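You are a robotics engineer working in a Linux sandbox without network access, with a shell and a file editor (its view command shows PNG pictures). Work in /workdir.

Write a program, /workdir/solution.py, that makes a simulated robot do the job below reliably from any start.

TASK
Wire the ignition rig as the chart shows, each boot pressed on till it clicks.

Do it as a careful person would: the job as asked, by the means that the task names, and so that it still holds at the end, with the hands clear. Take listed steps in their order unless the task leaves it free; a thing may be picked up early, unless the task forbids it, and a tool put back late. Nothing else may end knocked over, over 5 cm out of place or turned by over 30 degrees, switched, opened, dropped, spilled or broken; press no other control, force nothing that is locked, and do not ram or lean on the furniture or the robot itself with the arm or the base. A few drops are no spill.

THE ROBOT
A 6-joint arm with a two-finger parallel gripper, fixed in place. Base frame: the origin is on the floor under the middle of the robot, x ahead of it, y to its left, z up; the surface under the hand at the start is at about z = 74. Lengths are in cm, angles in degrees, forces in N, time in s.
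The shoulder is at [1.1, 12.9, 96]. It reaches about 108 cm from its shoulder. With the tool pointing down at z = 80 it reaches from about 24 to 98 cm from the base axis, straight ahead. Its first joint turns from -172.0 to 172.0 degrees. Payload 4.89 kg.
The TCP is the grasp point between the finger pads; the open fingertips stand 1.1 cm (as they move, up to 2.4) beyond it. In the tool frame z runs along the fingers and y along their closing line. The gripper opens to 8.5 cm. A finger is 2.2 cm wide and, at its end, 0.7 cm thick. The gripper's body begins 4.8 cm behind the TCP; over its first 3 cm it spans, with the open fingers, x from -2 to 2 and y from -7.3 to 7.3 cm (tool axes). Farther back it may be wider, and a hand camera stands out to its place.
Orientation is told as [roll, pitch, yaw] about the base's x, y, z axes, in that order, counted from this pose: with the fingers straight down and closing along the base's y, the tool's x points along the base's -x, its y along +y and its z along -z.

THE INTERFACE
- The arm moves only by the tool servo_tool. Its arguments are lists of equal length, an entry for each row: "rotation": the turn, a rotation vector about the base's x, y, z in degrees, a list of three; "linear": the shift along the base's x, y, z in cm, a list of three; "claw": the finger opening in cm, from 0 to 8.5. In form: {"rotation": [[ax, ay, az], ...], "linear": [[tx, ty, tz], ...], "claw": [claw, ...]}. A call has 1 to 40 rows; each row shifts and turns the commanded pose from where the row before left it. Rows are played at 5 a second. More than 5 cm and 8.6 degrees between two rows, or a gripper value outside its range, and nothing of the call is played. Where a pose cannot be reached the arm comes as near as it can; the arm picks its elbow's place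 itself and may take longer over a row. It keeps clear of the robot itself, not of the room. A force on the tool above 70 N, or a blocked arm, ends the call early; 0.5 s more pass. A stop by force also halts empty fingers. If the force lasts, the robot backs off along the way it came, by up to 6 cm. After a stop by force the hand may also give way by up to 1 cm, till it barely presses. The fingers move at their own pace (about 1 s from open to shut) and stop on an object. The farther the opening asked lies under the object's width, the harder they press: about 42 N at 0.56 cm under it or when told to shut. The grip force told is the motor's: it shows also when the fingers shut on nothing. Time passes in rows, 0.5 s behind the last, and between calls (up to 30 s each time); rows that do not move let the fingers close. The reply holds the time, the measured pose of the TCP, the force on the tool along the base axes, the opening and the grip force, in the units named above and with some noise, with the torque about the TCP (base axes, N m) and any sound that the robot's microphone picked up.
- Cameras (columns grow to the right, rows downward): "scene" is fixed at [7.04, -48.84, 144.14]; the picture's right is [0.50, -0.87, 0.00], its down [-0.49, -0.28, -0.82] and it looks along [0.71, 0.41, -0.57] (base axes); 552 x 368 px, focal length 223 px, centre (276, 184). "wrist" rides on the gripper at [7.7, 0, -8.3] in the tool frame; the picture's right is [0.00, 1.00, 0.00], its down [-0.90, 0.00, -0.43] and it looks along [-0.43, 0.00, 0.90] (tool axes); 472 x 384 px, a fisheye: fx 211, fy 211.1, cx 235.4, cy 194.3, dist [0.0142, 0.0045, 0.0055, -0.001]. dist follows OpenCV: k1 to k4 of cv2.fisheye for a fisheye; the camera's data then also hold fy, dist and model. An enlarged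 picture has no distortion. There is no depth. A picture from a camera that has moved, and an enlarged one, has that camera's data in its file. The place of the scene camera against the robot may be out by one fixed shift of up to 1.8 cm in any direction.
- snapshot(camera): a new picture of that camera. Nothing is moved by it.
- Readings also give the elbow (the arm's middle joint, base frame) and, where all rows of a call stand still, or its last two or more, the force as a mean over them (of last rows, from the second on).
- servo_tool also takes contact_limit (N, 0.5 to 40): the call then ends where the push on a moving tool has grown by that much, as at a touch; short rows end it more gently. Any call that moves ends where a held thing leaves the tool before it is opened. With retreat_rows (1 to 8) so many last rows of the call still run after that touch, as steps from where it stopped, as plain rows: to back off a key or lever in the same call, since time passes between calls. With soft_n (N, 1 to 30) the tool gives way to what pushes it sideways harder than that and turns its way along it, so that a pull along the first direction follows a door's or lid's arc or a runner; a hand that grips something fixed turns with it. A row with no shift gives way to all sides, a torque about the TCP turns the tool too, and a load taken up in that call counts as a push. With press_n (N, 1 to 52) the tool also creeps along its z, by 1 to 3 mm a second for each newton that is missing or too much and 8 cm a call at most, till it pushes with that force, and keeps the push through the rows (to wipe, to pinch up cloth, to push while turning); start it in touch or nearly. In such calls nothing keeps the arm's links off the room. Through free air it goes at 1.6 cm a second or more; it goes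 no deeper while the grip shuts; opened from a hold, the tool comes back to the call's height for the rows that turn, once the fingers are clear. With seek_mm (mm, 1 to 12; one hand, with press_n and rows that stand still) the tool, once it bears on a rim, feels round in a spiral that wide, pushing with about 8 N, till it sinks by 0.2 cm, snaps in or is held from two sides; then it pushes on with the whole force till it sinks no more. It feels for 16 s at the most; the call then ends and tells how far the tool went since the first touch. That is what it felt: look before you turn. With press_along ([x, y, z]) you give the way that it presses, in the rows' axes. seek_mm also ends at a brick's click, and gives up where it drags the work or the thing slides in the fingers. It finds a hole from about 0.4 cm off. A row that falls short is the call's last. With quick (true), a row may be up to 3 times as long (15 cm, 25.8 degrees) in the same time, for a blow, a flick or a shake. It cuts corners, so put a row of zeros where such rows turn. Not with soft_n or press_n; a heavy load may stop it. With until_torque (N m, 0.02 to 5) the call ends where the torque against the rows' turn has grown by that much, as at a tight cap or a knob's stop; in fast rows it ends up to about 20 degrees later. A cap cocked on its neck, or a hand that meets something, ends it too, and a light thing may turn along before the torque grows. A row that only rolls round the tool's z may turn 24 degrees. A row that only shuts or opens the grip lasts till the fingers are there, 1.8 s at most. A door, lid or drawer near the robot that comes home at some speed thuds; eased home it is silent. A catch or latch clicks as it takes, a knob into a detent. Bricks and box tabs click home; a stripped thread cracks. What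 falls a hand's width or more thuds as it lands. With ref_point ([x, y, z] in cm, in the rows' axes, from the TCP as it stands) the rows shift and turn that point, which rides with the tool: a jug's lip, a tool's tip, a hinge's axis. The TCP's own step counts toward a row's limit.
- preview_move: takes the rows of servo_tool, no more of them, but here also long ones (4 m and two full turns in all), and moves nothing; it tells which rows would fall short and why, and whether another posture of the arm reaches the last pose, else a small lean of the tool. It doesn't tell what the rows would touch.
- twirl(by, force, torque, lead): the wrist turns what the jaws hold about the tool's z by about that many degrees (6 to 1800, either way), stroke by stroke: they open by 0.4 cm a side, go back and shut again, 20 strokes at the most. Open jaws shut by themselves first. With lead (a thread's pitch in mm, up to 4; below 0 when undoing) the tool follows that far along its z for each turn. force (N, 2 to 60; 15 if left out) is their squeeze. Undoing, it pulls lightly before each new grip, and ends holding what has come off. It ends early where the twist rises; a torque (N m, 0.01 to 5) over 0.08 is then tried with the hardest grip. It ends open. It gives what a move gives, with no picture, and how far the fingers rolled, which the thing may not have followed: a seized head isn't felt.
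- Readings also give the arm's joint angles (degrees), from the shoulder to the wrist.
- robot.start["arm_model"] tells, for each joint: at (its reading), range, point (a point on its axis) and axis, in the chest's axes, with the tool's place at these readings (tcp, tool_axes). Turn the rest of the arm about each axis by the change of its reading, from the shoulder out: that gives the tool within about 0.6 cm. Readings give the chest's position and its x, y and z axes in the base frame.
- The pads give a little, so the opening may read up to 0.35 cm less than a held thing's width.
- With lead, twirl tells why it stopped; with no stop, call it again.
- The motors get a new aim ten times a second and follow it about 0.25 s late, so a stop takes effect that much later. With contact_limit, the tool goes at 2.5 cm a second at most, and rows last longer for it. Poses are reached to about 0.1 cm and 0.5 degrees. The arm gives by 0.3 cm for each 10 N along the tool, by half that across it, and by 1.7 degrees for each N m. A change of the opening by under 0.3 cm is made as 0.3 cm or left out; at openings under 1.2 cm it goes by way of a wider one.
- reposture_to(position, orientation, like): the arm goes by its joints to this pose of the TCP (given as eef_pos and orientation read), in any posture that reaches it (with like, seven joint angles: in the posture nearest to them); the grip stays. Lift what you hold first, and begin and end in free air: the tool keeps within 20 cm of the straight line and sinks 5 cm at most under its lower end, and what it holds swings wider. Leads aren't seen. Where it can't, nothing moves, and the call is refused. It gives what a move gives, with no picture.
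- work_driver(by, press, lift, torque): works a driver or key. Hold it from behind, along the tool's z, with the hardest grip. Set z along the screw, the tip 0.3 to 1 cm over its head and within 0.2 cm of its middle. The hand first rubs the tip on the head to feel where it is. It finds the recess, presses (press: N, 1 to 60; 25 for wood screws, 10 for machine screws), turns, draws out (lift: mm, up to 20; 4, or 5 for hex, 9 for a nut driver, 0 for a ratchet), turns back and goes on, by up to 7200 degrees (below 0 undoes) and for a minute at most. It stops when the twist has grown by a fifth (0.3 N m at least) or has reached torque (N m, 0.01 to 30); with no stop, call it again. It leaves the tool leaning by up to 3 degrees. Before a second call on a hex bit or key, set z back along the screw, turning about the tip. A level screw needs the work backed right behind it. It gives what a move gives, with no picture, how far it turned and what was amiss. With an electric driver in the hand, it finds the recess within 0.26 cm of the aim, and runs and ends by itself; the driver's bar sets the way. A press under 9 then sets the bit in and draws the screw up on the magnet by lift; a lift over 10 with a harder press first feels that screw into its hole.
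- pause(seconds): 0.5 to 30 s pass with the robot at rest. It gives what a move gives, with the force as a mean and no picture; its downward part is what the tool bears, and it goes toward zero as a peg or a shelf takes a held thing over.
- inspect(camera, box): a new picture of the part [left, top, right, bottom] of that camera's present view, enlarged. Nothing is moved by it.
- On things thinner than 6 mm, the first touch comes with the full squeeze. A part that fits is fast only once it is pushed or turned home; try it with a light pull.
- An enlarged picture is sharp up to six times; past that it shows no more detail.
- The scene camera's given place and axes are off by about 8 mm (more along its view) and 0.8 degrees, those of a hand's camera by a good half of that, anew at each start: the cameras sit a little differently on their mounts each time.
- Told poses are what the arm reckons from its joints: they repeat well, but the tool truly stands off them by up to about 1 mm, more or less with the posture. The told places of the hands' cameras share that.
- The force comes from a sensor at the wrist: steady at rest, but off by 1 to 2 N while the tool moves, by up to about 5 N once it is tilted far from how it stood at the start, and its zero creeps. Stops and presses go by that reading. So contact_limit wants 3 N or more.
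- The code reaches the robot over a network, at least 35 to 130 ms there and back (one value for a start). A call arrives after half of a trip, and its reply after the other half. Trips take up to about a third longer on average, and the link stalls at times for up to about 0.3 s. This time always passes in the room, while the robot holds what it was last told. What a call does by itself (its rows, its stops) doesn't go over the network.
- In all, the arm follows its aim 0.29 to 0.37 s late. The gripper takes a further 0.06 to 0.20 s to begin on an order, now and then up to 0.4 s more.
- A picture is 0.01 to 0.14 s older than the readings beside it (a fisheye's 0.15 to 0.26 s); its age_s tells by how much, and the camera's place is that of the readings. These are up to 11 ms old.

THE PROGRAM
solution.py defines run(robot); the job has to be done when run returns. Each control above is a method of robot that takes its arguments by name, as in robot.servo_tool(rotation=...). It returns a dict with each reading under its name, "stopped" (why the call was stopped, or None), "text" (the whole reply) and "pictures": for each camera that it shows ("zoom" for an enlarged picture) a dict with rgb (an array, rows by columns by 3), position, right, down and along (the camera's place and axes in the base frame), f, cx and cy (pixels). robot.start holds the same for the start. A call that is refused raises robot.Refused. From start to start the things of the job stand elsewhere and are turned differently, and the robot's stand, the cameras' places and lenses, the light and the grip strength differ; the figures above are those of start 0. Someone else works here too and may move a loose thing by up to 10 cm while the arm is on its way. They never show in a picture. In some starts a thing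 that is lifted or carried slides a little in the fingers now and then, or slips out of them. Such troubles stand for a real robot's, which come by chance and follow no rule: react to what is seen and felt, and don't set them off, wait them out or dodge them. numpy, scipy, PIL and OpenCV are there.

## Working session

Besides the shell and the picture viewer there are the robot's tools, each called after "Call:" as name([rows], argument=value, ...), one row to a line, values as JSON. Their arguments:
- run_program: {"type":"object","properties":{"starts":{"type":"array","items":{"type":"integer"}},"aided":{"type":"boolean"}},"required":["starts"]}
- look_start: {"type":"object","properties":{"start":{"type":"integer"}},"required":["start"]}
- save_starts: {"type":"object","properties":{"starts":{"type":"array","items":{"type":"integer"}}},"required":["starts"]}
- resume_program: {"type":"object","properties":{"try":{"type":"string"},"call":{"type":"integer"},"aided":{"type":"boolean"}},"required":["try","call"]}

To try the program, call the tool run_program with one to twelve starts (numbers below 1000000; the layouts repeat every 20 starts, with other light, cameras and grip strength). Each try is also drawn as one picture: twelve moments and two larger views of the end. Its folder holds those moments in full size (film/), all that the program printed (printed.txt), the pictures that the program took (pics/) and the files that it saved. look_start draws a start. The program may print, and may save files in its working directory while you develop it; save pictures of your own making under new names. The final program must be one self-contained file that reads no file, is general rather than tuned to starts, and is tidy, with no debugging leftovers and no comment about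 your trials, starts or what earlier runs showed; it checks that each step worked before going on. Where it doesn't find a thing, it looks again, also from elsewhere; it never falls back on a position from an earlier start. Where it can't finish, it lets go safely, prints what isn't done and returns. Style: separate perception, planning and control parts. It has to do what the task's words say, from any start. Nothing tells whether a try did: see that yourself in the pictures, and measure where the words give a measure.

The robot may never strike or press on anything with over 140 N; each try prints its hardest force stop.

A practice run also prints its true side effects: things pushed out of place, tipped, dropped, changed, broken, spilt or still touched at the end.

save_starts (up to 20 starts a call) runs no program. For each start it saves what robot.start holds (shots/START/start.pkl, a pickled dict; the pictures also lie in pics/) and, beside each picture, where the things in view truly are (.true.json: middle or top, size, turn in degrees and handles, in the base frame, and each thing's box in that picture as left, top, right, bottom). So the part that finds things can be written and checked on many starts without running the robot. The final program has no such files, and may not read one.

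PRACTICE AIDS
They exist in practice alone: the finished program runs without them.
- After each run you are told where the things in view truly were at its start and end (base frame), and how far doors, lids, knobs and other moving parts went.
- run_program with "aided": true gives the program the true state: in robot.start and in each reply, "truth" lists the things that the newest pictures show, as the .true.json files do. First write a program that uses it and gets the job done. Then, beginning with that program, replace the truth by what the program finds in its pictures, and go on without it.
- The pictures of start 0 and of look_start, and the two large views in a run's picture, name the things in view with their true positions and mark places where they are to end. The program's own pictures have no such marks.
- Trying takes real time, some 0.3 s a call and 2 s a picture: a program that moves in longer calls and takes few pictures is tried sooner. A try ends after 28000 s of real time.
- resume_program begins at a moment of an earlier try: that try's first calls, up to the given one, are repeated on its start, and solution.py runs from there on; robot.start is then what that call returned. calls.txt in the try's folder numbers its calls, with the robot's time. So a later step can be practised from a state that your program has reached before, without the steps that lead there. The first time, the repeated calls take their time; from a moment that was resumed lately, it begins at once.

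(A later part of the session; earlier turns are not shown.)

```bash
cd /workdir && sed -n 1,340p src/c_planning.py
```

```text
# =============================================================================
# Planning
# =============================================================================

TRAVEL_HEIGHT = 29.5
CARRY_HEIGHT = 33.0
NEAREST_TABLE_X = 32.0
PAD_HALF_WIDTH = 1.1
CABLE_MARGIN = 1.0
WRAP_LIMIT = 125.0
HOVER = 2.0
NO_LOAD = np.zeros((0, 4))


# ---- The robot --------------------------------------------------------------

class Arm:
    """Kinematics of the six-joint arm, elbow up, from the robot's own description."""

    def __init__(self, start):
        model = start["arm_model"]
        chest = Pose(np.array(start["chest position"]), np.array(start["chest axes"]).T)
        points, axes = chest.to_world(model["point"]), unit(model["axis"]) @ chest.axes.T
        side = axes[1]
        self.base = points[0]
        self.upper = np.linalg.norm(np.cross(points[3] - points[1], side))
        self.fore = np.linalg.norm(np.cross(points[4] - points[3], side))
        self.offset = (points[5] - self.base) @ side
        self.link = abs((points[6] - points[5]) @ axes[5])
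        self.hand = (chest.to_world(model["tcp"]) - points[5]) @ axes[6]
        self.limits = np.delete(model["range"], 2, axis=0) + [[3, -3], [3, -3], [12, -6], [5, -5], [5, -5], [5, -5]]
        self.limits[4] = [15, 165]

    def solve(self, poses):
        """Joint angles (NaN where out of reach), and spheres around the links."""
        at, axes = stacked(poses)
        tool_x, tool_z = axes[..., 0], axes[..., 2]
        wrist = at - self.hand * tool_z
        x, y, _ = (wrist - self.base).T
        with np.errstate(invalid="ignore"):
            pan = np.arctan2(y, x) - np.arcsin(self.offset / np.hypot(x, y))
            out = np.column_stack([np.cos(pan), np.sin(pan), 0 * pan])
            side = np.cross(UP, out)
            link = unit(np.cross(tool_z, side))
            knuckle = wrist - self.link * link
            reach, rise = np.sum((knuckle - self.base) * out, axis=1), knuckle[:, 2] - self.base[2]
            bend = np.arccos((reach ** 2 + rise ** 2 - self.upper ** 2 - self.fore ** 2) / (2 * self.upper * self.fore))
            lean = np.arctan2(reach, rise) - np.arctan2(self.fore * np.sin(bend), self.upper + self.fore * np.cos(bend))
            pitch = lean + bend + np.arctan2(link[:, 2], np.sum(link * out, axis=1))
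            swing = np.arccos(np.sum(tool_z * side, axis=1))
            roll = np.arctan2(np.sum(tool_x * np.cross(link, tool_z), axis=1), -np.sum(tool_x * link, axis=1))
        joints = np.degrees(np.column_stack([pan, lean, bend, pitch, swing, roll]))
        elbow = self.base + self.upper * (out * np.sin(lean)[:, None] + UP * np.cos(lean)[:, None])
        forearm = knuckle - self.offset * side
        centres = [wrist - 1.5 * tool_z, wrist + 4 * tool_z, (wrist + knuckle) / 2, knuckle - 1.5 * link,
                   (knuckle + forearm) / 2, forearm, 0.8 * forearm + 0.2 * elbow, 0.6 * forearm + 0.4 * elbow]
        return joints, spheres_at(np.stack(centres, axis=1), 6.0)

    def within(self, joints, slack=0.0):
        return np.all((joints > self.limits[:, 0] - slack) & (joints < self.limits[:, 1] + slack), axis=-1)

    def reaches(self, pose):
        return self.within(self.solve([pose])[0][0])


def stacked(poses):
    return np.reshape([pose.at for pose in poses], (-1, 3)), np.reshape([pose.axes for pose in poses], (-1, 3, 3))


def spheres_at(centres, radius):
    """Spheres as rows (x, y, z, radius)."""
    return np.concatenate([centres, np.broadcast_to(radius, np.shape(centres)[:-1])[..., None]], axis=-1)


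def fingertip_reach(opening):
    """How far the fingertips stand beyond the TCP."""
    return np.sqrt(5.715 ** 2 - (opening / 2 - 0.49) ** 2) - 3.29


def hand_spheres(opening):
    """Spheres in the tool frame that fill the gripper and its camera."""
    half, tip = opening / 2, fingertip_reach(opening)
    finger = [(x, half + 0.38, tip - back, 0.38) for x in (-0.72, 0, 0.72) for back in (0.38, 1.1, 1.8, 2.6, 3.4)]
    finger += [(x, half + y, tip, 0.0) for x in (-PAD_HALF_WIDTH, PAD_HALF_WIDTH) for y in (0, 0.75)]
    finger += [(0, half + 0.75, tip - 1.5, 0.6), (0, half + 0.9, tip - 2.6, 0.8)]
    finger += [(x, y, z, 1.0) for x in (-0.5, 0.5) for y, z in (
        (half + 1.0, tip - 4.0), (half + 2.4, tip - 5.0), (half / 2 + 4.2, tip - 7.0), (5.7, -7.0), (4.5, -8.0))]
    finger += [(x, y, z, 0.8) for x in (-1.2, 1.2) for y, z in ((half + 0.8, tip - 5.6), (half / 2 + 1.1, -5.2))]
    finger += [(0, 2.2, -8.0, 2.3)]
    body = [(0, 0, -11.6, 4.0), (0, 0, -14.5, 4.1), (0, 0, -17.5, 4.4)]
    camera = [(8.2, 0, -9.9, 2.5), (6.0, 0, -11.5, 0.9), (4.6, 0, -12.2, 0.9)]
    box = [(-4.8, y, z, 0.6) for y in (-1.6, -0.55, 0.55, 1.6) for z in (-9.1, -10.5, -11.9)]
    return np.vstack([finger, np.array(finger) * [1, -1, 1, 1], body, camera, box])


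def boot_spheres(boot):
    shape = boot.shape
    along = np.linspace(shape.shoulder, shape.length - 0.6 * shape.radius, 4)
    return spheres_at(boot.tip + along[:, None] * boot.axis, shape.radius)


# ---- How leads behave -------------------------------------------------------

def arch(a, b):
    """Points on the bow that a lead makes between two upright boots' tips."""
    share = np.linspace(0, 1, 60)[:, None]
    inward = 0.15 * (b - a) * [1, 1, 0]
    for lift in np.arange(20.0, 4.0, -0.5):
        points = ((1 - share) ** 3 * a + 3 * (1 - share) ** 2 * share * (a + lift * UP + inward)
                  + 3 * (1 - share) * share ** 2 * (b + lift * UP - inward) + share ** 3 * b)
        if length_of(points) < CABLE_LENGTH:
            break
    return resampled(points, 0.4)


def hanging_end(upright, outward):
    """The cable and the free boot of a lead that stands on one boot and bends over to one side."""
    bend = np.array([(0, 0), (0.1, 3), (0.7, 6), (1.5, 8), (2.8, 10), (4, 11.1), (5.2, 11.3), (6.5, 10.5),
                     (7.3, 9), (6.9, 6), (6.1, 3), (5.3, 0.5), (4.4, -3.4)])
    cable = resampled(upright.tip + bend @ [outward, -upright.axis], 0.4)
    return cable, Boot(upright.partner_shape, upright.colour, cable[-1], unit(upright.axis - 0.17 * outward), support=1.0)


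# ---- Ways -------------------------------------------------------------------

@dataclass(frozen=True, eq=False)
class Scene:
    """What the hand has to keep clear of.  Cables give way, all else is hard.

    `failed` are the poses of grips that came to nothing; no grip may cost more than `limit`.
    """
    arm: Arm
    rig: Rig
    boots: tuple
    cables: np.ndarray
    failed: tuple = ()
    limit: float = 10.0

    @cached_property
    def cable_tree(self):
        return cKDTree(self.cables)

    def plus(self, boots=(), cables=()):
        return replace(self, boots=(*self.boots, *boots), cables=np.concatenate([self.cables, *cables]))

    def without(self, boot):
        """The scene less this boot and the first of its cable."""
        own = segment_distance(self.cables, boot.mouth, boot.tip - 3.5 * boot.axis) < 0.9
        return replace(self, boots=tuple(b for b in self.boots if b is not boot), cables=self.cables[~own])

    def room(self, spheres):
        """Gap between each sphere and the hard things."""
        centres = spheres[..., :3]
        gaps = [centres[..., 2] - self.rig.table + 0.15, self.rig.distance(centres)]
        return reduce(np.minimum, gaps + [boot.distance(centres) for boot in self.boots]) - spheres[..., 3]

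    def push(self, spheres):
        """A cost for each set of spheres: 0 if well clear of the cables, 1 at a touch, then steeply more."""
        apart = self.cable_tree.query(spheres[..., :3], distance_upper_bound=7.5)[0] - spheres[..., 3] - CABLE_RADIUS
        return np.maximum(0, 1 - apart.min(axis=-1) / CABLE_MARGIN) ** 2

    def rate(self, poses, opening, load=NO_LOAD, slack=0.0):
        """For each tool pose: the least gap (-inf if out of reach), and the push on cables."""
        joints, links = self.arm.solve(poses)
        fine = self.arm.within(joints, slack)
        local = np.vstack([hand_spheres(opening), load])
        at, axes = (part[fine] for part in stacked(poses))
        centres = local[:, :3] @ axes.transpose(0, 2, 1) + at[:, None]
        spheres = np.concatenate([spheres_at(centres, local[:, 3]), links[fine]], axis=1)
        gaps, pushes = np.full(len(poses), -np.inf), np.zeros(len(poses))
        gaps[fine], pushes[fine] = self.room(spheres).min(axis=1), self.push(spheres)
        return gaps, pushes

    def toll(self, poses, opening, load=NO_LOAD, floor=0.2):
        """The cost of going through poses; infinite if the arm cannot, or a gap is under `floor`."""
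        gaps, pushes = self.rate(poses, opening, load, slack=2.5)
        smooth = np.all(np.abs(np.diff(self.arm.solve(poses)[0], axis=0)) < 40)
        if not smooth or gaps.min() < floor:
            return np.inf
        return np.sum(pushes + 3 * np.maximum(0, 0.6 - gaps) ** 2) + 0.02 * len(poses)


def heading_of(axes):
    """The heading of a tool, taken from its closing line."""
    return wrapped(bearing_of(axes[..., 1]) - 90)


def between(start, goal, long_way=False, step=2.5):
    """Poses on a straight line to the goal, turning about the upright one way or the other."""
    first, last = heading_of(start.axes), heading_of(goal.axes)
    sweep = wrapped(last - first)
    if long_way:
        sweep -= np.copysign(360, sweep)
    lean = turn(-UP * first) @ start.axes
    change = turn_of(turn(-UP * last) @ goal.axes @ lean.T)
    count = int(max(np.linalg.norm(goal.at - start.at) / step, (abs(sweep) + np.linalg.norm(change)) / 8)) + 1
    return [Pose(start.at + share * (goal.at - start.at), turn(UP * (first + share * sweep)) @ turn(share * change) @ lean)
            for share in np.arange(1, count + 1) / count]


def through(corners, step=2.5):
    """Poses on the straight lines from each corner to the next."""
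    return [pose for a, b in zip(corners, corners[1:]) for pose in between(a, b, step=step)]


def raised(arm, pose, height):
    """The pose lifted to a height, and drawn in or pushed out as far as the arm needs."""
    lifted = pose.shifted(UP * max(0.0, height - pose.at[2]))
    inward = unit((arm.base - pose.at) * [1, 1, 0])
    options = (lifted.shifted(inward * shift) for shift in (0, 3, 6, -3, 10, -6, 15, 20))
    return next((option for option in options if arm.reaches(option)), lifted)


@dataclass(frozen=True, eq=False)
class Way:
    """Poses to go through, and what that costs."""
    poses: list
    cost: float


def cheapest(options):
    """The option with the least cost; None if there is none with a finite cost."""
    return min((option for option in options if option and np.isfinite(option.cost)),
               key=lambda option: option.cost, default=None)


def climbs(scene, pose, height, opening, load=NO_LOAD, floor=0.2):
    """Ways from a pose up to a height above the table: straight, or first back or aside."""
    rear, side = -unit(pose.axes[:, 2] * [1, 1, 0]), pose.axes[:, 1]
    shifts = [-back * pose.axes[:, 2] for back in (4, 8, 13)]
    shifts += [4 * rear + UP, 8 * rear + 2 * UP, 3 * side + 4 * rear + 5 * UP, -3 * side + 4 * rear + 5 * UP]
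    for corners in [[pose]] + [[pose, pose.shifted(shift)] for shift in shifts]:
        poses = [pose] + through(corners + [raised(scene.arm, corners[-1], scene.rig.table + height)], 2.0)
        yield Way(poses, scene.toll(poses, opening, load, floor))


def crossing_way(scene, start, goal, opening, load=NO_LOAD):
    """A way between two poses high above the table."""
    inward = unit((scene.arm.base - (start.at + goal.at) / 2) * [1, 1, 0])
    for detour, long_way in product((0, 8, -8, 16), (False, True)):
        poses = between(start, goal, long_way, 3.5)
        bends = detour * np.sin(np.pi * np.arange(1, len(poses) + 1) / len(poses))
        poses = through([start] + [pose.shifted(inward * bend) for pose, bend in zip(poses, bends)], 4.0)
        cost = scene.toll([start] + poses, opening, load)
        if np.isfinite(cost):
            return Way(poses, 0.3 * cost)
    return None


def route(scene, start, goal, height, opening, load=NO_LOAD):
    """The way from a pose high above the table, across at about that height and down; None if there is none."""
    down, floor = None, min(0.2, scene.rate([goal], opening, load)[0].clip(-0.5)[0] - 0.1)
    for way in climbs(scene, goal, height, opening, load, floor):
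        down = cheapest([down, way])
        if way.cost < 0.03 * len(way.poses):
            break
    over = down and crossing_way(scene, start, down.poses[-1], opening, load)
    return over and Way(over.poses + down.poses[-2::-1], over.cost + down.cost)


# ---- Looking ----------------------------------------------------------------

def look_pose(point, heading, slant, distance, ahead=12.0):
    """Tool pose whose camera sees a point from `slant` off the vertical, clear of the fingers."""
    axes = tool_axes(heading, slant - ahead)
    sight = np.sin(np.radians(slant)) * bearing(heading) - np.cos(np.radians(slant)) * UP
    return Pose(point - distance * sight - axes @ CAMERA_IN_TOOL, axes)


def in_sight(scene, eye, points):
    """The share of the points that nothing hard hides from an eye."""
    lines = points[:, None] + unit(eye - points)[:, None] * np.arange(1.5, 22, 0.5)[:, None]
    return np.mean(scene.room(spheres_at(lines, 0.1)).min(axis=1) > 0)


def look_poses(scene, point, slant, distance, headings, count, rise=0.0):
    """Up to `count` free poses that see a point from well apart; early headings are preferred."""
    probes = point + np.array([[0, 0, 0], [0, 0, 1.5], [0.9, 0, 0], [-0.9, 0, 0], [0, 0.9, 0], [0, -0.9, 0]])
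    outward, options = bearing_of(point - scene.arm.base), []
    for (rank, heading), change in product(enumerate(headings), (0, 12, -12, 24)):
        pose = look_pose(point + UP * rise, outward + heading, slant + change, distance)
        farther = max(0.0, scene.rig.table + TRAVEL_HEIGHT - pose.at[2]) / np.cos(np.radians(slant + change))
        pose = look_pose(point + UP * rise, outward + heading, slant + change, distance + farther)
        if slant + change < 60 and scene.rate([pose], 3.0)[0][0] > 1.5:
            hidden = 1 - in_sight(scene, pose.to_world(CAMERA_IN_TOOL), probes)
            options.append((hidden + 0.02 * rank + 0.01 * abs(change), heading, pose))
    chosen = []
    for _, heading, pose in sorted(options, key=lambda option: option[0]):
        if len(chosen) < count and all(abs(wrapped(heading - other)) >= 30 for other, _ in chosen):
            chosen.append((heading, pose))
    return [pose for _, pose in sorted(chosen, key=lambda option: option[0])]


def inspection_poses(scene):
    """The middle of the room that fitted leads take up, and poses that see it from four sides."""
    middle = scene.rig.frame.to_world([4.5, 3.5, 13])
    return middle, look_poses(scene, middle, 45, 33, (0, 45, -45, 95, -95, 70, -70, 125, -125), 4)


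def calibration_poses(rig):
    """Poses that see the cap and the coil from all round, and from both sides of the lens's axis."""
    middle = rig.frame.to_world([0, 6.5, 9])
    poses = []
    for heading, slant, distance, ahead, aside in ((0, 15, 29, 12, 13), (100, 30, 28, 25, 10), (0, 10, 42, 12, 0),
                                                   (0, 15, 29, 12, -13), (-100, 30, 28, 25, 10), (0, 45, 38, 12, 0)):
        pose = look_pose(middle, rig.yaw + heading, slant, distance, ahead)
        poses.append(pose.shifted(aside * pose.axes[:, 1]))
    return middle, poses


def sees(scene, tool, boot):
    """Whether the hand's camera has a free view of a boot at the fingers."""
    eye = tool.to_world(CAMERA_IN_TOOL)
    points = boot.tip + np.linspace(0, boot.shape.length, 3)[:, None] * boot.axis
    lines = eye + (points - eye)[:, None] * np.linspace(0, 0.8, 12)[:, None]
    return scene.room(spheres_at(lines, 0.4)).min() > 0


# ---- Grips ------------------------------------------------------------------

@dataclass(frozen=True, eq=False)
class Grip:
    """A way to take hold of a boot: the tool's pose, the width between the pads and the opening to come in with."""
    boot: Boot
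    pose: Pose
    width: float
    opening: float
    cost: float
    approach: list = None

    @property
    def held(self):
        return centred(self.boot.to_local(self.pose))


def grip_pose(boot, facing, slant, depth, proud):
    """Tool pose that holds a boot at `slant` to the fingers, with the camera on the side `facing`.
```

```bash
cd /workdir && sed -n 340,650p src/c_planning.py
```

```text
    The boot's axis passes `depth` inside the pads' trailing corner, and its
    mouth stands `proud` beyond their leading corner.
    """
    sine, cosine = np.sin(np.radians(slant)), np.cos(np.radians(slant))
    tool_x, tool_z = sine * boot.axis + cosine * facing, cosine * boot.axis - sine * facing
    corner = boot.mouth - (2 * PAD_HALF_WIDTH * sine + proud) * boot.axis - depth * facing
    at = corner + PAD_HALF_WIDTH * tool_x - fingertip_reach(2 * boot.shape.radius) * tool_z
    return Pose(at, np.column_stack([tool_x, np.cross(tool_z, tool_x), tool_z]))


def well_held(held):
    """Whether enough of a boot's tube lies between the pads, and its mouth stands clear of them."""
    shape, reach = held.shape, fingertip_reach(2 * held.shape.radius)
    tube = held.tip + np.linspace(shape.shoulder, shape.length, 40)[:, None] * held.axis
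    gripped = np.mean((np.abs(tube[:, 0]) < PAD_HALF_WIDTH) & (tube[:, 2] < reach)) * (shape.length - shape.shoulder)
    proud = (held.mouth - [PAD_HALF_WIDTH, 0, reach]) @ held.axis
    return gripped > 0.6 and proud > 0 and 15 < slant_of(held) < 62


def rank_grips(scene, boot, width, poses, costs):
    """Those of the poses that can be got into, as grips, the best first."""
    scene = scene.without(boot)
    gaps, pushes = scene.rate(poses, width)
    free = np.flatnonzero(gaps > 0.2)
    grips = []
    for spare in (1.5, 0.8):
        rated = [scene.rate([poses[n].backed(back) for n in free], width + spare) for back in (0, 2.5, 5)]
        gap, push = np.min([r[0] for r in rated], axis=0), np.sum([r[1] for r in rated], axis=0)
        total = (np.take(costs, free) + pushes[free] + push + 0.5 * (1.5 - spare) + 2 * np.clip(0.6 - gap, 0, 1)
                 + 10 * max(0.0, 0.7 - boot.support))
        grips += [Grip(boot, poses[free[n]], width, width + spare, total[n]) for n in np.flatnonzero(gap > 0.2)]
    grips.sort(key=lambda grip: grip.cost)
    return (grip for grip in grips if sees(scene, grip.pose, boot))


def cable_side(pose, point, anchor):
    """Where a lead's fast end lies as seen from the hand at `point`: 0 ahead, 180 behind the camera."""
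    return wrapped(bearing_of(anchor - point) - heading_of(pose.axes))


def pressing_grips(scene, boot):
    """Grips on a boot from which it can be pressed on."""
    proud = 0.4 if boot.shape is SHORT else 0.8
    _, top = across(boot.axis)
    top = top if top[2] >= 0 else -top
    if abs(boot.axis[2]) > 0.6:
        choices = product(range(0, 360, 10), (30, 37, 44, 50), ((1.05, 0), (0.85, 0.8)))
    else:
        choices = product((0, -15, 15), (26, 31, 36, 42), ((0.72, 0), (0.55, 0.7)))
    poses, costs = [], []
    for roll, slant, (depth, cost) in choices:
        poses.append(grip_pose(boot, turn(boot.axis * roll) @ top, slant, depth, proud))
        costs.append(cost + 0.04 * abs(slant - 35) + 2 * abs(poses[-1].axes[2, 1]))
    return rank_grips(scene, boot, 2 * boot.shape.radius, poses, costs)


def lifting_grips(scene, boot):
    """Grips on a boot or on the cable just behind it, good only for putting it elsewhere."""
    def grips_at(point, width, toll):
        poses, costs = [], []
        leans = [(0, 0)] + list(product(range(0, 360, 20), (18, 36, 54)))
        for (heading, tilt), way, (short, cost) in product(leans, (1, -1), ((0, 0), (0.25, 0.7), (0.5, 1.5))):
            tool_z = tool_axes(heading, tilt)[:, 2]
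            tool_y = way * unit(np.cross(tool_z, boot.axis))
            if abs(tool_z @ boot.axis) < 0.9:
                at = point - (fingertip_reach(width) - 0.6 + short) * tool_z
                poses.append(Pose(at, np.column_stack([np.cross(tool_y, tool_z), tool_y, tool_z])))
                costs.append(toll + cost + 0.02 * tilt + 2 * abs(tool_y[2]) + (way < 0))
        return rank_grips(scene, boot, width, poses, costs)

    return merge(grips_at(boot.middle + 0.4 * boot.axis, 2 * boot.shape.radius, 0),
                 grips_at(boot.tip - 2.2 * boot.axis, 2 * CABLE_RADIUS, 2), key=lambda grip: grip.cost)


def best_grip(scene, start, grips, afterwards=lambda grip: 0.0):
    """The best of the grips, with the way to it; those that have failed count against their like."""
    best, limit = None, scene.limit
    for grip in grips:
        if grip.cost > limit:
            break
        cost = grip.cost + afterwards(grip)
        cost += 3 * sum(np.linalg.norm(grip.pose.backed(10).at - pose.backed(10).at) < 2.5 for pose in scene.failed)
        way = cost < limit and route(scene, start, grip.pose.backed(5), TRAVEL_HEIGHT, grip.opening)
        if way and cost + way.cost < limit:
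            limit = cost + way.cost
            best = replace(grip, cost=limit, approach=way.poses)
    return best


def plan_laying(scene, start, held, taken):
    """The way to lay a lead down on bare table, turned so that it is easy to pick up for pressing.

    `taken` are the points of the table on which other leads lie.
    """
    rig, boot = scene.rig, held.to_world(start)
    level = aligning(boot.axis, unit(boot.axis * [1, 1, 0])) @ start.axes
    others = cKDTree(np.vstack([taken[:, :2], [[-999, 0]]]))
    options = []
    for x, y, heading in product(range(-24, 13, 6), range(-39, 46, 6), range(-120, 121, 30)):
        lying = replace(held, tip=rig.frame.to_world([x, y, held.shape.radius]), axis=bearing(heading))
        area = Pose(lying.tip, turn(UP * heading)).to_world(grid(np.arange(-14.0, 7, 4), np.arange(-6.0, 7, 4), 0))
        gap = min(others.query(area[..., :2])[0].min() - 3, rig.distance(area).min())
        if gap > 2 and area[..., 0].min() > NEAREST_TABLE_X:
            axes = turn(UP * (heading - bearing_of(boot.axis))) @ level
            goal = Pose(lying.tip + 0.4 * UP - axes @ held.tip, axes)
            crosses = rig.distance(np.linspace(boot.tip, lying.tip, 20) * [1, 1, 0] + UP * (rig.table + 5)).min() < 1
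            options.append((0.05 * np.linalg.norm(goal.at - start.at) + 0.4 * max(0, 8 - gap) + 2 * crosses, goal, lying))
    for _, goal, lying in sorted(options, key=lambda option: option[0]):
        later = [grip_pose(replace(lying, axis=turn(UP * swing) @ lying.axis), UP, 31, 0.5, 0.8).backed(back)
                 for swing in (-25, 0, 25) for back in (1, 8)]
        way = scene.rate(later, 3.0)[0].min() > 0.3 and route(scene, start, goal, TRAVEL_HEIGHT, 2 * held.shape.radius)
        if way:
            return way.poses
    raise Setback("there is no room to lay a lead down")


# ---- Pressing on ------------------------------------------------------------

def seat_pose(held, terminal, heading):
    """Tool pose at which the boot in the hand sits home on a terminal."""
    level = tool_axes(heading, 0)
    axes = aligning(level @ held.axis, -UP) @ level
    return Pose(terminal.seat - axes @ held.mouth, axes)


def seats(scene, held, terminal, step=15):
    """Poses all round for pressing the held boot onto a terminal, and their costs (infinite if blocked)."""
    poses = [seat_pose(held, terminal, scene.rig.yaw + heading) for heading in range(-180, 180, step)]
    hovers = [pose.shifted(UP * (terminal.depth + HOVER)) for pose in poses]
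    width = 2 * held.shape.radius
    rated = [scene.rate(hovers, width)] + [scene.rate([pose.backed(back) for pose in poses], width + 0.9) for back in (0, 3, 6)]
    gaps, pushes = np.min([r[0] for r in rated], axis=0), np.sum([r[1] for r in rated], axis=0)
    clear = [gap > 0.15 and sees(scene, hover, held.to_world(hover)) for gap, hover in zip(gaps, hovers)]
    return poses, np.where(clear, pushes + 2 * np.clip(0.7 - gaps, 0, 1), np.inf)


def second_seats(scene, held, anchor, terminal, natural):
    """As `seats`, for a lead's free end; the cable is best left on the side of the hand that is `natural`."""
    bow = arch(anchor, terminal.seated_boot(held.colour).tip)[:-9]
    poses, costs = seats(scene.plus(cables=[bow]), held, terminal)
    sides = np.array([cable_side(pose, terminal.top, anchor) for pose in poses])
    costs += ((sides - natural) / 120) ** 2 + 0.02 * np.maximum(0, np.abs(sides) - 80)
    return poses, np.where(np.abs(sides) < WRAP_LIMIT - 10, costs, np.inf)


def second_grip(scene, start, lead, terminal):
    """The best grip on a lead's free end, for pressing it onto a terminal; None if there is none."""
    anchor, boot = lead.boots

    def side(grip):
        return cable_side(grip.pose, boot.tip, anchor.tip)

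    def seating(grip):
        return second_seats(scene, grip.held, anchor.tip, terminal, side(grip))[1].min() + 0.02 * max(0, abs(side(grip)) - 90)

    with_lead = scene.plus([boot], [lead.cable])
    grips = (grip for grip in pressing_grips(with_lead, boot) if abs(side(grip)) < WRAP_LIMIT - 10)
    return best_grip(with_lead, start, islice(grips, 60), seating)


def plan_swing(scene, start, lead, terminal):
    """A grip on a lead's fast boot, and poses that turn it on its post till the free end is easy to take.

    Both are None if no such turn helps.
    """
    anchor, boot = lead.boots
    bare, with_lead = scene.without(anchor), scene.plus([boot], [lead.cable])

    def swing(angle):
        return Pose(anchor.tip - turn(UP * angle) @ anchor.tip, turn(UP * angle))

    def steps(angle):
        return [swing(part) for part in np.linspace(0, angle, abs(angle) // 5 + 1)]

    @cache
    def gain(angle):
        spheres = np.vstack([boot_spheres(boot), spheres_at(lead.cable[8::3], CABLE_RADIUS)])
        swept = np.array([spheres_at(step.to_world(spheres[:, :3]), spheres[:, 3]) for step in steps(angle)])
        swung = Lead((anchor, boot.to_world(swing(angle))), swing(angle).to_world(lead.cable))
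        grip = bare.room(swept).min() > -0.6 and second_grip(scene, start, swung, terminal)
        return grip.cost + 0.2 * bare.push(swept).sum() if grip else np.inf

    def stroke(grip):
        ways = [Way([], np.inf)]
        for angle in range(-90, 91, 15):
            if angle and gain(angle) < scene.limit:
                poses = [Pose(step.to_world(grip.pose.at), step.axes @ grip.pose.axes) for step in steps(angle)]
                ways.append(Way(poses, gain(angle) + 0.3 * bare.toll(poses + [poses[-1].backed(5)], grip.width + 0.9)))
        return min(ways, key=lambda way: way.cost)

    grip = best_grip(with_lead, start, pressing_grips(with_lead, anchor), lambda grip: stroke(grip).cost)
    return grip, grip and stroke(grip).poses


def wiring_order(scene, wires):
    """The wires in the order that leaves the most room for the hand at each terminal."""
    def usual_hold(terminal, colour):
        boot = Boot(terminal.shape, colour, np.zeros(3), bearing(0))
        return boot.to_local(grip_pose(boot, UP, 35, 0.8, 0.5))

    @cache
    def tightness(wire, earlier):
        room = scene
        for other in earlier:
            boots = [end.seated_boot(other.colour) for end in other.ends]
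            room = room.plus(boots, [arch(*(boot.tip for boot in boots))])
        first, second = wire.ends
        rated = (seats(room, usual_hold(first, wire.colour), first),
                 second_seats(room, usual_hold(second, wire.colour), first.seated_boot(wire.colour).tip, second, 0))
        return sum(1 / (0.01 + np.sum(1 / (1 + costs))) for _, costs in rated)

    return min(permutations(wires), key=lambda order: sum(tightness(wire, frozenset(order[:n])) for n, wire in enumerate(order)))


def plan_first_end(scene, start, held, side, terminal, other):
    """The way to above a terminal, such that the free end will hang where it is easy to take on.

    The lead bends over to the tool's +y or -y, as the sign of `side` tells.
    """
    cable, partner = hanging_end(held, np.array([0, np.copysign(1, side), 0]))
    load = np.vstack([boot_spheres(held), boot_spheres(partner), spheres_at(cable[8::3], CABLE_RADIUS)])
    fitted = terminal.seated_boot(held.colour)
    poses, costs = seats(scene, held, terminal)
    later = np.full(len(poses), scene.limit + 2)
    for n in np.flatnonzero(costs < costs.min() + 8):
        hanging = partner.to_world(poses[n])
        close = replace(hanging, tip=hanging.tip + 0.15 * (fitted.tip - hanging.tip) * [1, 1, -0.5])
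        grips = [second_grip(scene.plus([fitted]), start, Lead((fitted, boot), poses[n].to_world(cable)), other)
                 for boot in (hanging, close)]
        astray = wrapped(bearing_of(hanging.tip - fitted.tip) - bearing_of(other.top - fitted.tip))
        later[n] = np.mean([grip.cost if grip else later[n] for grip in grips])
        costs[n] += (astray / 100) ** 2 + 2 * np.clip(0.5 - scene.room(boot_spheres(hanging)).min(), 0, 2)
    costs += 0.6 * later + 0.2 * (np.roll(later, 1) + np.roll(later, -1))
    ways = []
    for n in np.argsort(costs)[:8]:
        if np.isfinite(costs[n]):
            way = route(scene, start, poses[n].shifted(UP * (terminal.depth + HOVER)), CARRY_HEIGHT, 2 * held.shape.radius, load)
            ways.append(way and replace(way, cost=way.cost + costs[n]))
    if not cheapest(ways):
        raise Setback(f"the {terminal.name} cannot be got at")
    return cheapest(ways)


def plan_second_end(scene, start, held, anchor, terminal):
    """The way to above a terminal with a lead's free end, between the cables and not winding its own round the hand.

    It is the cheapest path through a lattice of places and headings for the upright boot.
    """
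    width, load, tip = 2 * held.shape.radius, boot_spheres(held), start.to_world(held.tip)
    poses, costs = second_seats(scene, held, anchor, terminal, cable_side(start, tip, anchor))
    goal = terminal.seated_boot(held.colour).tip + UP * (terminal.depth + HOVER)
    pitch, middle = np.array([2.0, 2.0, 2.5]), np.array([13, 13, 0])
    tips = goal + (np.moveaxis(np.indices((27, 27, 7)), 0, -1) - middle) * pitch

    def level(point):
        return np.linalg.norm((tips - point)[..., :2], axis=-1)

    def pose_at(node):
        axes = poses[node[3]].axes
        return Pose(tips[tuple(node[:3])] - axes @ held.tip, axes)

    near = (level(tip) + level(goal) < level(tip)[tuple(middle)] + 12) & (level(anchor) > 3)
    near &= np.linalg.norm(tips - anchor, axis=-1) < CABLE_LENGTH - 9
    near[[0, -1]] = near[:, [0, -1]] = near[:, :, -1] = False
    sides = np.abs(np.stack([cable_side(pose, tips, anchor) for pose in poses], axis=-1))
    nodes = np.argwhere(near[..., None] & (sides < WRAP_LIMIT))
    gaps, pushes = scene.rate([pose_at(node) for node in nodes], width, load)
    tolls = np.full(sides.shape, np.inf)
    tolls[tuple(nodes.T)] = np.where(gaps > 0.5, pushes + np.maximum(0, 1.5 - gaps) ** 2, np.inf)
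    tolls += 0.005 * np.maximum(0, sides - 80)
    ends = np.full(sides.shape, np.inf)
    ends[tuple(middle)] = costs
    totals, descend = cheapest_paths(tolls, ends, 0.03 * np.r_[pitch, 3.0])

    entries = np.argwhere(np.isfinite(totals))
    offsets = (np.linalg.norm(tips[tuple(entries[:, :3].T)] - tip - 3 * UP, axis=1)
               + 0.1 * np.abs(wrapped(heading_of(stacked(poses)[1][entries[:, 3]]) - heading_of(start.axes))))
    ways = []
    for node in entries[np.argsort(offsets)[:40]]:
        lift = through([start, start.shifted(UP), pose_at(node)], 1.0)
        rest = through([pose_at(step) for step in descend(node)], 1.0)
        if np.isfinite(scene.toll(lift[-1:] + rest, width, load, 0.1)):
            ways.append(Way(lift + rest, 0.5 * scene.toll(lift, width, floor=-0.3) + totals[tuple(node)]))
    if not cheapest(ways):
        raise Setback(f"the {terminal.name} cannot be got at")
    return cheapest(ways)


def cheapest_paths(tolls, ends, pitch):
    """The cost from each node of a wrapped lattice to the best end, and a function that lists that path."""
    moves = np.moveaxis(np.indices((3,) * tolls.ndim), 0, -1) - 1
    lengths = np.linalg.norm(moves * pitch, axis=-1)
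    totals, before = ends, None
    while not np.array_equal(totals, before):
        totals, before = np.minimum(totals, grey_erosion(totals, structure=-lengths, mode="wrap") + tolls), totals

    def descend(node):
        path = [node]
        while totals[tuple(path[-1])] < ends[tuple(path[-1])]:
            around = (path[-1] + moves[lengths > 0]) % tolls.shape
            path.append(around[np.argmin(totals[tuple(around.T)] + lengths[lengths > 0])])
        return path

    return totals, descend
```

```bash
cd /workdir && cat src/d_control.py src/e_job.py
```

```text
# =============================================================================
# Control
# =============================================================================

class Hand:
    """Moves the tool, works the fingers and takes pictures."""

    MAX_ROWS = 40

    def __init__(self, robot):
        self.robot = robot
        self.mount = np.zeros(6)
        self.heard = ""
        self._read(robot.start)
        self.claw = min(8.5, self.opening)
        self.lens = robot.start["pictures"]["wrist"]
        told = View(self.lens, self.mount).camera
        self.camera_in_tool = Pose(self.pose.to_local(told.at), self.pose.axes.T @ told.axes)

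    def _read(self, reply):
        axes = Rotation.from_euler("xyz", reply["orientation"], degrees=True).as_matrix() @ TOOL_DOWN
        self.pose = Pose(np.array(reply["eef_pos"], float), axes)
        self.force = np.array(reply["force"], float)
        self.opening = reply["opening"]
        self.stopped = reply.get("stopped")
        self.heard += str(reply.get("heard", ""))

    def rows(self, shifts, turns=None, **options):
        """Play rows with the grip as it is; True if they all ran."""
        turns = np.zeros((len(shifts), 3)) if turns is None else turns
        for first in range(0, len(shifts), self.MAX_ROWS):
            part = slice(first, first + self.MAX_ROWS)
            try:
                self._read(self.robot.servo_tool(rotation=np.asarray(turns[part], float).tolist(),
                                                 linear=np.asarray(shifts[part], float).tolist(),
                                                 claw=[self.claw] * len(shifts[part]), **options))
            except self.robot.Refused as refusal:
                raise Setback(f"a move was refused ({refusal})") from refusal
            if self.stopped:
                return False
        return True

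    def rest(self, seconds=0.5):
        self._read(self.robot.pause(seconds=seconds))

    def follow(self, poses, guard=None):
        """Go through the poses; a push of `guard` ends the move with a Setback."""
        chain = [self.pose] + through([self.pose, *poses], 4.5) + [poses[-1]]
        shifts = [b.at - a.at for a, b in zip(chain, chain[1:])]
        turns = [turn_of(b.axes @ a.axes.T) for a, b in zip(chain, chain[1:])]
        done = self.rows(shifts, turns, **({"contact_limit": guard} if guard else {}))
        if not done or np.linalg.norm(self.pose.at - poses[-1].at) > 1.0:
            raise Setback("the hand fell short of where it was sent" if done else "the hand met something")

    def move(self, goal, step=2.5, guard=None):
        self.follow(between(self.pose, goal, step=step), guard)

    def settle(self, goal):
        """Take out what the last move fell short by."""
        for _ in range(2):
            miss = np.linalg.norm(goal.at - self.pose.at), np.linalg.norm(turn_of(goal.axes @ self.pose.axes.T))
            if miss[0] > 0.05 or miss[1] > 0.4:
                self.move(goal, step=1.0)

    def set_opening(self, claw):
        self.claw = float(claw)
        self.rows(np.zeros((3, 3)))

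    def overview(self):
        self.rest()
        return View(self.robot.snapshot(camera="wrist")["pictures"]["wrist"], self.mount)

    def close_up(self, point, radius, rest=True):
        """An enlarged picture of what lies within a radius of a point."""
        if rest:
            self.rest()
        axes = self.pose.axes @ self.camera_in_tool.axes
        now = View({**self.lens, "position": self.pose.to_world(self.camera_in_tool.at),
                    "right": axes[:, 0], "down": axes[:, 1], "along": axes[:, 2]}, self.mount)
        size = np.array(now.rgb.shape[1::-1])
        half = np.clip(now.focal[0] * np.arctan2(radius, np.linalg.norm(point - now.camera.at)), 39, 130)
        middle = np.clip(now.project(point), half, size - half)
        box = [int(value) for value in np.r_[middle - half, middle + half]]
        return View(self.robot.inspect(camera="wrist", box=box)["pictures"]["zoom"], self.mount)

    def press(self, held, terminal, force, rocking):
        """Push the held boot down over a terminal; True at the click.

        The tool feels for the post.  If the boot then sticks part way on, it is rocked.
        """
        self.rest()
        zero, self.heard = self.force, ""
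        pushing = {"press_n": force, "press_along": [0, 0, -1]}
        self.rows(np.zeros((5, 3)), seek_mm=5, **pushing)
        if terminal.top[2] - self.pose.to_world(held.mouth)[2] > 0.4:
            for sweep in (rocking, -2 * rocking, rocking):
                if not self.clicked():
                    turns = [self.pose.axes[:, 1] * sweep / 6] * 6 + [np.zeros(3)] * 2
                    self.rows(np.zeros((8, 3)), turns, ref_point=(terminal.top - self.pose.at).tolist(), **pushing)
        self.ease(zero)
        return self.clicked()

    def clicked(self):
        return any(sound in self.heard for sound in ("snap", "click"))

    def ease(self, zero):
        """Give way till the force is back at its reading in free air."""
        for _ in range(5):
            push = self.force - zero
            if np.linalg.norm(push) < 4:
                break
            self.rows([push * [0.012, 0.012, 0.028]] + [np.zeros(3)] * 3)


# =============================================================================
# The job
# =============================================================================

class Job:
    """The steps of the job, and what is known of the scene."""

    TRIES_PER_WIRE = 7
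    GUARD = 12

    def __init__(self, robot):
        self.hand, self.arm = Hand(robot), Arm(robot.start)
        self.rig = None
        self.wires = ()
        self.seated = set()      # terminals with a boot clicked on
        self.fitted = {}         # for each wire with a seated end: its lead, a seated boot first
        self.patches = []        # (colour, points) of the leads on the table
        self.lead_place = None   # where the loose lead that is next was last
        self.way_in = []         # the poses by which the hand came to a lead
        self.trail = []          # the poses since the fingers shut on that lead
        self.failed = []         # grips that were tried since the last click
        self.tries = 0           # earlier tries at the wire in hand

    # ---- Getting about ------------------------------------------------------

    def scene(self, skip=None):
        """The rig with the leads that are fitted to it, but for that of one wire."""
        leads = [lead for wire, lead in self.fitted.items() if wire is not skip]
        return Scene(self.arm, self.rig, tuple(boot for lead in leads for boot in lead.boots),
                     np.concatenate([np.zeros((0, 3))] + [lead.cable for lead in leads]),
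                     tuple(self.failed), limit=10.0 + 3 * self.tries)

    def go(self, poses, guard=GUARD):
        """Follow poses, feeling for contact wherever the hand is as low as the fitted leads."""
        def careful(pose):
            return pose.at[2] < self.rig.table + TRAVEL_HEIGHT - 3 and self.rig.distance(pose.at - 20 * UP) < 12

        if self.trail:
            self.trail += poses
        for slow, stretch in groupby(poses, careful):
            self.hand.follow(list(stretch), guard if slow else None)

    def retrace(self, poses):
        """Go back along poses to the first, as far as nothing holds the hand."""
        hand = self.hand
        here = np.argmin([np.linalg.norm(pose.backed(10).at - hand.pose.backed(10).at) for pose in poses])
        with suppress(Setback):
            self.go(poses[max(here - 1, 0)::-1], guard=18)

    def rise(self, height=TRAVEL_HEIGHT):
        """Go up to a height above the table; a way on which the hand is caught is given up for the next."""
        hand = self.hand
        if hand.pose.at[2] > self.rig.table + height - 0.5:
            return
        ways = sorted(climbs(self.scene(), hand.pose, height, hand.opening, floor=-5), key=lambda way: way.cost)
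        for guard, way in product((self.GUARD, 28), ways[:4]):
            with suppress(Setback):
                return self.go(way.poses[1:], guard)
            self.retrace(way.poses)
        raise Stuck("the hand is caught")

    def travel(self, goal):
        self.rise()
        way = route(self.scene(), self.hand.pose, goal, TRAVEL_HEIGHT, self.hand.opening)
        if not way:
            raise Setback("there is no clear way for the hand")
        self.go(way.poses)

    # ---- Looking ------------------------------------------------------------

    def look_from(self, poses, point, radius):
        views = []
        for pose in poses:
            self.travel(pose)
            views.append(self.hand.close_up(point, radius))
        if len(views) < 3:
            raise Setback("a place cannot be seen from enough sides")
        return views

    def find_rig(self):
        hand = self.hand
        height = TABLE_GUESS + 40
        for x, y in ((62, -8), (62, -28), (62, 12), (45, -8), (75, -8)):
            hand.move(hand.pose.shifted(UP * (height - hand.pose.at[2])), step=4)
            hand.move(Pose(np.array([x, y, height]), TOOL_DOWN), step=4)
            self.rig = sight_rig(hand.overview())
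            if self.rig is None:
                continue
            middle, poses = calibration_poses(self.rig)
            with suppress(Setback):
                views = self.look_from(filter(self.arm.reaches, poses), middle, 12.5)
                self.rig, hand.mount = calibrate([view.picture for view in views], self.rig)
                return
        raise Setback("the rig was not found")

    def read_chart(self):
        middle, terminals = self.rig.chart.to_world([0, 16, 0]), self.rig.terminals
        for heading, slant, distance in ((0, 55, 40), (15, 45, 36), (-15, 60, 46)):
            self.travel(look_pose(middle, self.rig.yaw + heading, slant, distance, ahead=25))
            towers = read_chart(self.hand.close_up(middle, 17), self.rig)
            if towers:
                wires = [Wire("red", (terminals[plug], terminals[tower])) for plug, tower in towers.items()]
                wires.append(Wire("blue", (terminals["coil"], terminals["centre tower"])))
                self.wires = wiring_order(self.scene(), wires)
                return
        raise Setback("the chart could not be read")

    def overlook(self, stations):
        """(colour, points) for the patches of cable on the table, as seen from above these stations."""
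        places = self.rig.frame.to_world([(x, y, 0) for x, y in stations])
        patches = []
        for n, place in enumerate(places):
            self.travel(raised(self.arm, Pose(place, tool_axes(self.rig.yaw, 5)), self.rig.table + 38))
            for colour, patch in lead_patches(self.hand.overview(), self.rig):
                distances = np.linalg.norm(places - patch.mean(axis=0), axis=1)
                if distances[n] < distances.min() + 6:
                    patches.append((colour, patch))
        return patches

    def lead_places(self, colour):
        """(middle, radius) of the places where a loose lead may lie, the likeliest and plainest first."""
        if self.lead_place is not None:
            place, self.lead_place = self.lead_place, None
            yield place, 15
        for stations in (((-3, 35), (-3, -28)), ((16, 42), (16, -35), (-20, 3))):
            self.patches = self.overlook(stations)
            for patch in plainest_first(self.patches, colour):
                middle = (patch.min(axis=0) + patch.max(axis=0)) / 2
                yield middle, np.linalg.norm(patch - middle, axis=1).max() + 5
        for y in (10, -4):
            yield self.rig.frame.to_world([5, y, 5]), 16

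    def find_loose_leads(self, colour):
        """The leads round a loose one of this colour, and the scene with them in it."""
        for middle, radius in self.lead_places(colour):
            scene = self.scene()
            poses = look_poses(scene, middle, 30, 28, (0, 90, -90, 45, -45, 135, -135, 30, -30), 3)
            if len(poses) < 3:
                continue
            views = self.look_from(poses, middle, radius)
            leads = find_leads(views, middle, radius + 2, self.rig, list(self.fitted.values()))
            if any(lead.colour == colour for lead in leads):
                self.lead_place = middle
                top = self.rig.table + (15 if self.rig.distance(middle) < 4 else 7)
                cables = [cable_cloud(views, tint, self.rig.table - 0.3, top) for tint in ("red", "blue")]
                cables += [lead.cable for lead in leads if len(lead.boots) == 2]
                return leads, scene.plus([boot for lead in leads for boot in lead.boots], cables)
        raise Setback(f"no loose {colour} lead was found")

    def find_free_end(self, wire):
        """Look at a lead that is fast by one end till its other boot is found; gives the lead."""
        anchor = self.fitted[wire].boots[0]
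        for radius, slant, headings in ((12, 55, (0, 50, -50, 90, -90, 25, -25, 125, -125)),
                                        (13, 40, (115, -115, 70, -70, 150, -150, 20, -20)),
                                        (19, 35, (0, 80, -80, 40, -40, 120, -120))):
            end = self.fitted[wire].cable[-1] - 1.5 * UP
            poses = look_poses(self.scene(skip=wire).plus([anchor]), end, slant, 28, headings, 3, rise=7)
            views = self.look_from(poses, end + 7 * UP, radius)
            boots = find_boots(views, end, radius + 2, self.rig, [wire.colour])
            lead = follow_lead(views, anchor, distinct(views, boots, (anchor, *self.scene(skip=wire).boots)))
            if len(lead.boots) == 2:
                self.fitted[wire] = lead
                return lead
            if self.rig.distance(lead.cable[-1]) < 12 and lead.cable[-1][2] > self.rig.table:
                self.fitted[wire] = replace(lead, boots=(anchor,))
        raise Setback(f"the free end of {wire} was not found")

    def inspect(self):
        """See which boots still sit home, and how the fitted leads run."""
        middle, poses = inspection_poses(self.scene())
        views = self.look_from(poses, middle, 17)
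        for wire in list(self.fitted):
            home = {end: end.seated_boot(wire.colour) for end in wire.ends if end in self.seated}
            boots = [boot for end, boot in home.items() if sits_home(views, boot) or self.sits_on_a_close_look(boot)]
            self.seated -= {end for end, boot in home.items() if boot not in boots}
            if not boots:
                self.lead_place = self.fitted.pop(wire).cable.mean(axis=0)
                continue
            if len(boots) == 1:
                self.fitted[wire] = follow_lead(views, boots[0], [])
                continue
            cable, partner = trace_cable(views, boots[0], boots)
            self.fitted[wire] = Lead(tuple(boots), cable if partner else arch(boots[0].tip, boots[1].tip))

    def sits_on_a_close_look(self, seated):
        scene = self.scene()
        scene = replace(scene, boots=tuple(boot for boot in scene.boots if boot.distance(seated.middle) > 0))
        poses = look_poses(scene, seated.middle, 55, 30, (20, -20, 60, -60, 100, -100, 135, -135), 4, rise=3)
        views = self.look_from(poses, seated.middle, 6)
        return any(sits_home(pair, seated) for pair in combinations(views, 2))

    # ---- Handling -----------------------------------------------------------

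    def check_grip(self, width):
        if not width - 0.4 < self.hand.opening < width + 0.3:
            raise Setback("the lead is not in the fingers")

    def held_now(self, expected):
        """The boot as it sits in the fingers now, if it can be pressed on like that."""
        hand = self.hand
        view = hand.close_up(hand.pose.to_world(expected.middle), 3.2)
        self.check_grip(2 * expected.shape.radius)
        held = boot_in_hand(view, hand.pose, expected)
        plain = held.support > (0.28 if np.linalg.norm(held.tip - expected.tip) < 0.4 else 0.42)
        if not (plain and well_held(held)):
            raise Setback("the boot sits badly in the fingers")
        return held

    def take(self, grip):
        """Go to a boot, see that it is still there and grip it; gives it in the tool's frame."""
        hand, boot = self.hand, grip.boot
        hand.set_opening(grip.opening)
        self.failed.append(grip.pose)
        self.way_in = [hand.pose, *grip.approach, *between(grip.approach[-1], grip.pose, step=1.2)]
        self.go(grip.approach)
        seen = fit_boot([hand.close_up(boot.middle, 4)], boot, leash=lambda fit: 0.3 * (fit.middle - boot.middle))
        if seen.support < 0.4 or np.linalg.norm(seen.middle - boot.middle) > 0.3:
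            raise Setback("the boot has moved")
        hand.move(grip.pose, step=1.2, guard=self.GUARD)
        hand.settle(grip.pose)
        hand.set_opening(0)
        self.trail = [hand.pose]
        self.check_grip(grip.width)
        return centred(boot.to_local(hand.pose))

    def let_go(self):
        hand = self.hand
        hand.set_opening(max(hand.opening, 1.0) + 0.9)
        self.way_in, self.trail = [], []
        hand.move(hand.pose.backed(5), step=1.2, guard=18)

    def recover(self):
        """After a setback: take what is held back to where it was, let go and leave by the way the hand came."""
        hand, way_in, trail = self.hand, self.way_in, self.trail
        self.way_in, self.trail = [], []
        hand.rest()
        if trail and hand.opening > 0.15:
            self.retrace([pose.shifted(UP * 0.3) for pose in trail])
        elif len(trail) > 1:
            self.lead_place = hand.pose.at * [1, 1, 0] + UP * self.rig.table
        if trail:
            hand.set_opening(max(hand.opening, 1.0) + 0.9)
        if any(np.linalg.norm(pose.at - hand.pose.at) < 2.5 for pose in way_in):
            self.retrace(way_in)

    def press_on(self, held, terminal):
        """From above a terminal: press the boot on till it clicks and let go."""
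        hand = self.hand
        heading = heading_of(hand.pose.axes)
        for force, rocking in ((32, 8), (40, -8), (46, 10)):
            held = self.held_now(held)
            above = seat_pose(held, terminal, heading).shifted(UP * (terminal.depth + 0.5))
            hand.move(above, step=1.0, guard=15)
            hand.settle(above)
            if hand.press(held, terminal, force, rocking):
                self.seated.add(terminal)
                self.failed = []
                return
            hand.move(hand.pose.shifted(UP * (terminal.depth + HOVER)), step=1.0)
        raise Setback(f"the boot did not click onto the {terminal.name}")

    def lay_elsewhere(self, scene, boots):
        """Lift the lead of one of these boots from above, and lay it where it is easy to get at."""
        hand = self.hand
        grip = cheapest(best_grip(scene, hand.pose, lifting_grips(scene, boot)) for boot in boots)
        if not grip:
            raise Setback("a lead cannot be got at")
        held = self.take(grip)
        self.rise()
        taken = np.concatenate([np.zeros((0, 3))] + [patch for _, patch in self.patches])
        poses = plan_laying(self.scene(), hand.pose, held, taken)
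        self.go(poses[:-3])
        hand.move(poses[-1], step=1.0, guard=self.GUARD)
        self.check_grip(grip.width)
        boot = held.to_world(hand.pose)
        self.lead_place = boot.tip - 4 * boot.axis
        self.let_go()

    def pick_up_lead(self, wire):
        """Take a loose lead for a wire by its first boot; gives that in the tool's frame, and the side of the other."""
        hand = self.hand
        for _ in range(3):
            leads, scene = self.find_loose_leads(wire.colour)
            own = {boot: lead for lead in leads if lead.colour == wire.colour for boot in lead.boots}
            grip = cheapest(best_grip(scene, hand.pose, pressing_grips(scene, boot))
                            for boot in own if boot.shape is wire.ends[0].shape)
            if grip:
                return self.held_now(self.take(grip)), grip.pose.to_local(own[grip.boot].cable)[:, 1].mean()
            self.lay_elsewhere(scene, own)
        raise Setback(f"a {wire.colour} lead cannot be got at")

    def pick_up_free_end(self, scene, wire, terminal):
        """Take the free boot of a wire's lead, if need be after swinging it round; gives it in the tool's frame."""
        hand = self.hand
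        for swings_left in (2, 1, 0):
            lead = self.find_free_end(wire)
            grip = second_grip(scene, hand.pose, lead, terminal)
            easier = replace(scene, limit=grip.cost) if grip else scene
            turning, poses = plan_swing(easier, hand.pose, lead, terminal) if swings_left and easier.limit > 3 else (None, None)
            if not turning:
                break
            self.take(turning)
            self.go(poses)
            swung = hand.pose.to_world(turning.pose.to_local(lead.cable))
            self.fitted[wire] = Lead((lead.boots[0], lead.boots[1].to_local(turning.pose).to_world(hand.pose)), swung)
            self.let_go()
        if not grip:
            raise Setback(f"the free end of {wire} cannot be got at")
        return self.held_now(self.take(grip))

    def fit_first_end(self, wire):
        hand, (terminal, other) = self.hand, wire.ends
        held, side = self.pick_up_lead(wire)
        self.rise(CARRY_HEIGHT)
        self.travel(raised(self.arm, Pose(hand.pose.at, seat_pose(held, terminal, heading_of(hand.pose.axes)).axes), 0))
        self.go(plan_first_end(self.scene(), hand.pose, held, side, terminal, other).poses)
        self.press_on(held, terminal)
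        boot = terminal.seated_boot(wire.colour)
        cable, partner = hanging_end(boot, np.sign(side) * hand.pose.axes[:, 1])
        self.fitted[wire], self.lead_place = Lead((boot, partner), cable), None
        self.let_go()

    def fit_second_end(self, wire):
        hand, terminal = self.hand, next(end for end in wire.ends if end not in self.seated)
        anchor, home = self.fitted[wire].boots[0], terminal.seated_boot(wire.colour)
        scene = self.scene(skip=wire).plus([anchor])
        held = self.pick_up_free_end(scene, wire, terminal)
        self.go(plan_second_end(scene, hand.pose, held, anchor.tip, terminal).poses)
        self.press_on(held, terminal)
        self.fitted[wire] = Lead((anchor, home), arch(anchor.tip, home.tip))
        self.let_go()

    # ---- The whole ----------------------------------------------------------

    def unfinished(self):
        return [wire for wire in self.wires if not self.seated.issuperset(wire.ends)]

    def wire_up(self):
        """Fit the leads in turn, and look the rig over after each; a boot that has come off is fitted again."""
        tries = Counter()
        while wire := next((wire for wire in self.unfinished() if tries[wire] < self.TRIES_PER_WIRE), None):
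            self.tries = tries[wire]
            tries[wire] += 1
            try:
                if wire not in self.fitted:
                    self.fit_first_end(wire)
                self.fit_second_end(wire)
            except Setback as setback:
                print(f"Trying again: {setback}.")
                self.recover()
            if self.fitted:
                with suppress(Setback):
                    self.inspect()


def run(robot):
    job = Job(robot)
    try:
        job.find_rig()
        job.read_chart()
        job.wire_up()
        job.rise()
    except (Setback, Stuck) as trouble:
        print(f"Stopped: {trouble}.")
        job.recover()
    if not job.wires:
        print("Not done: no lead is fitted.")
    for wire in job.unfinished():
        print(f"Not done: {wire}.")
```

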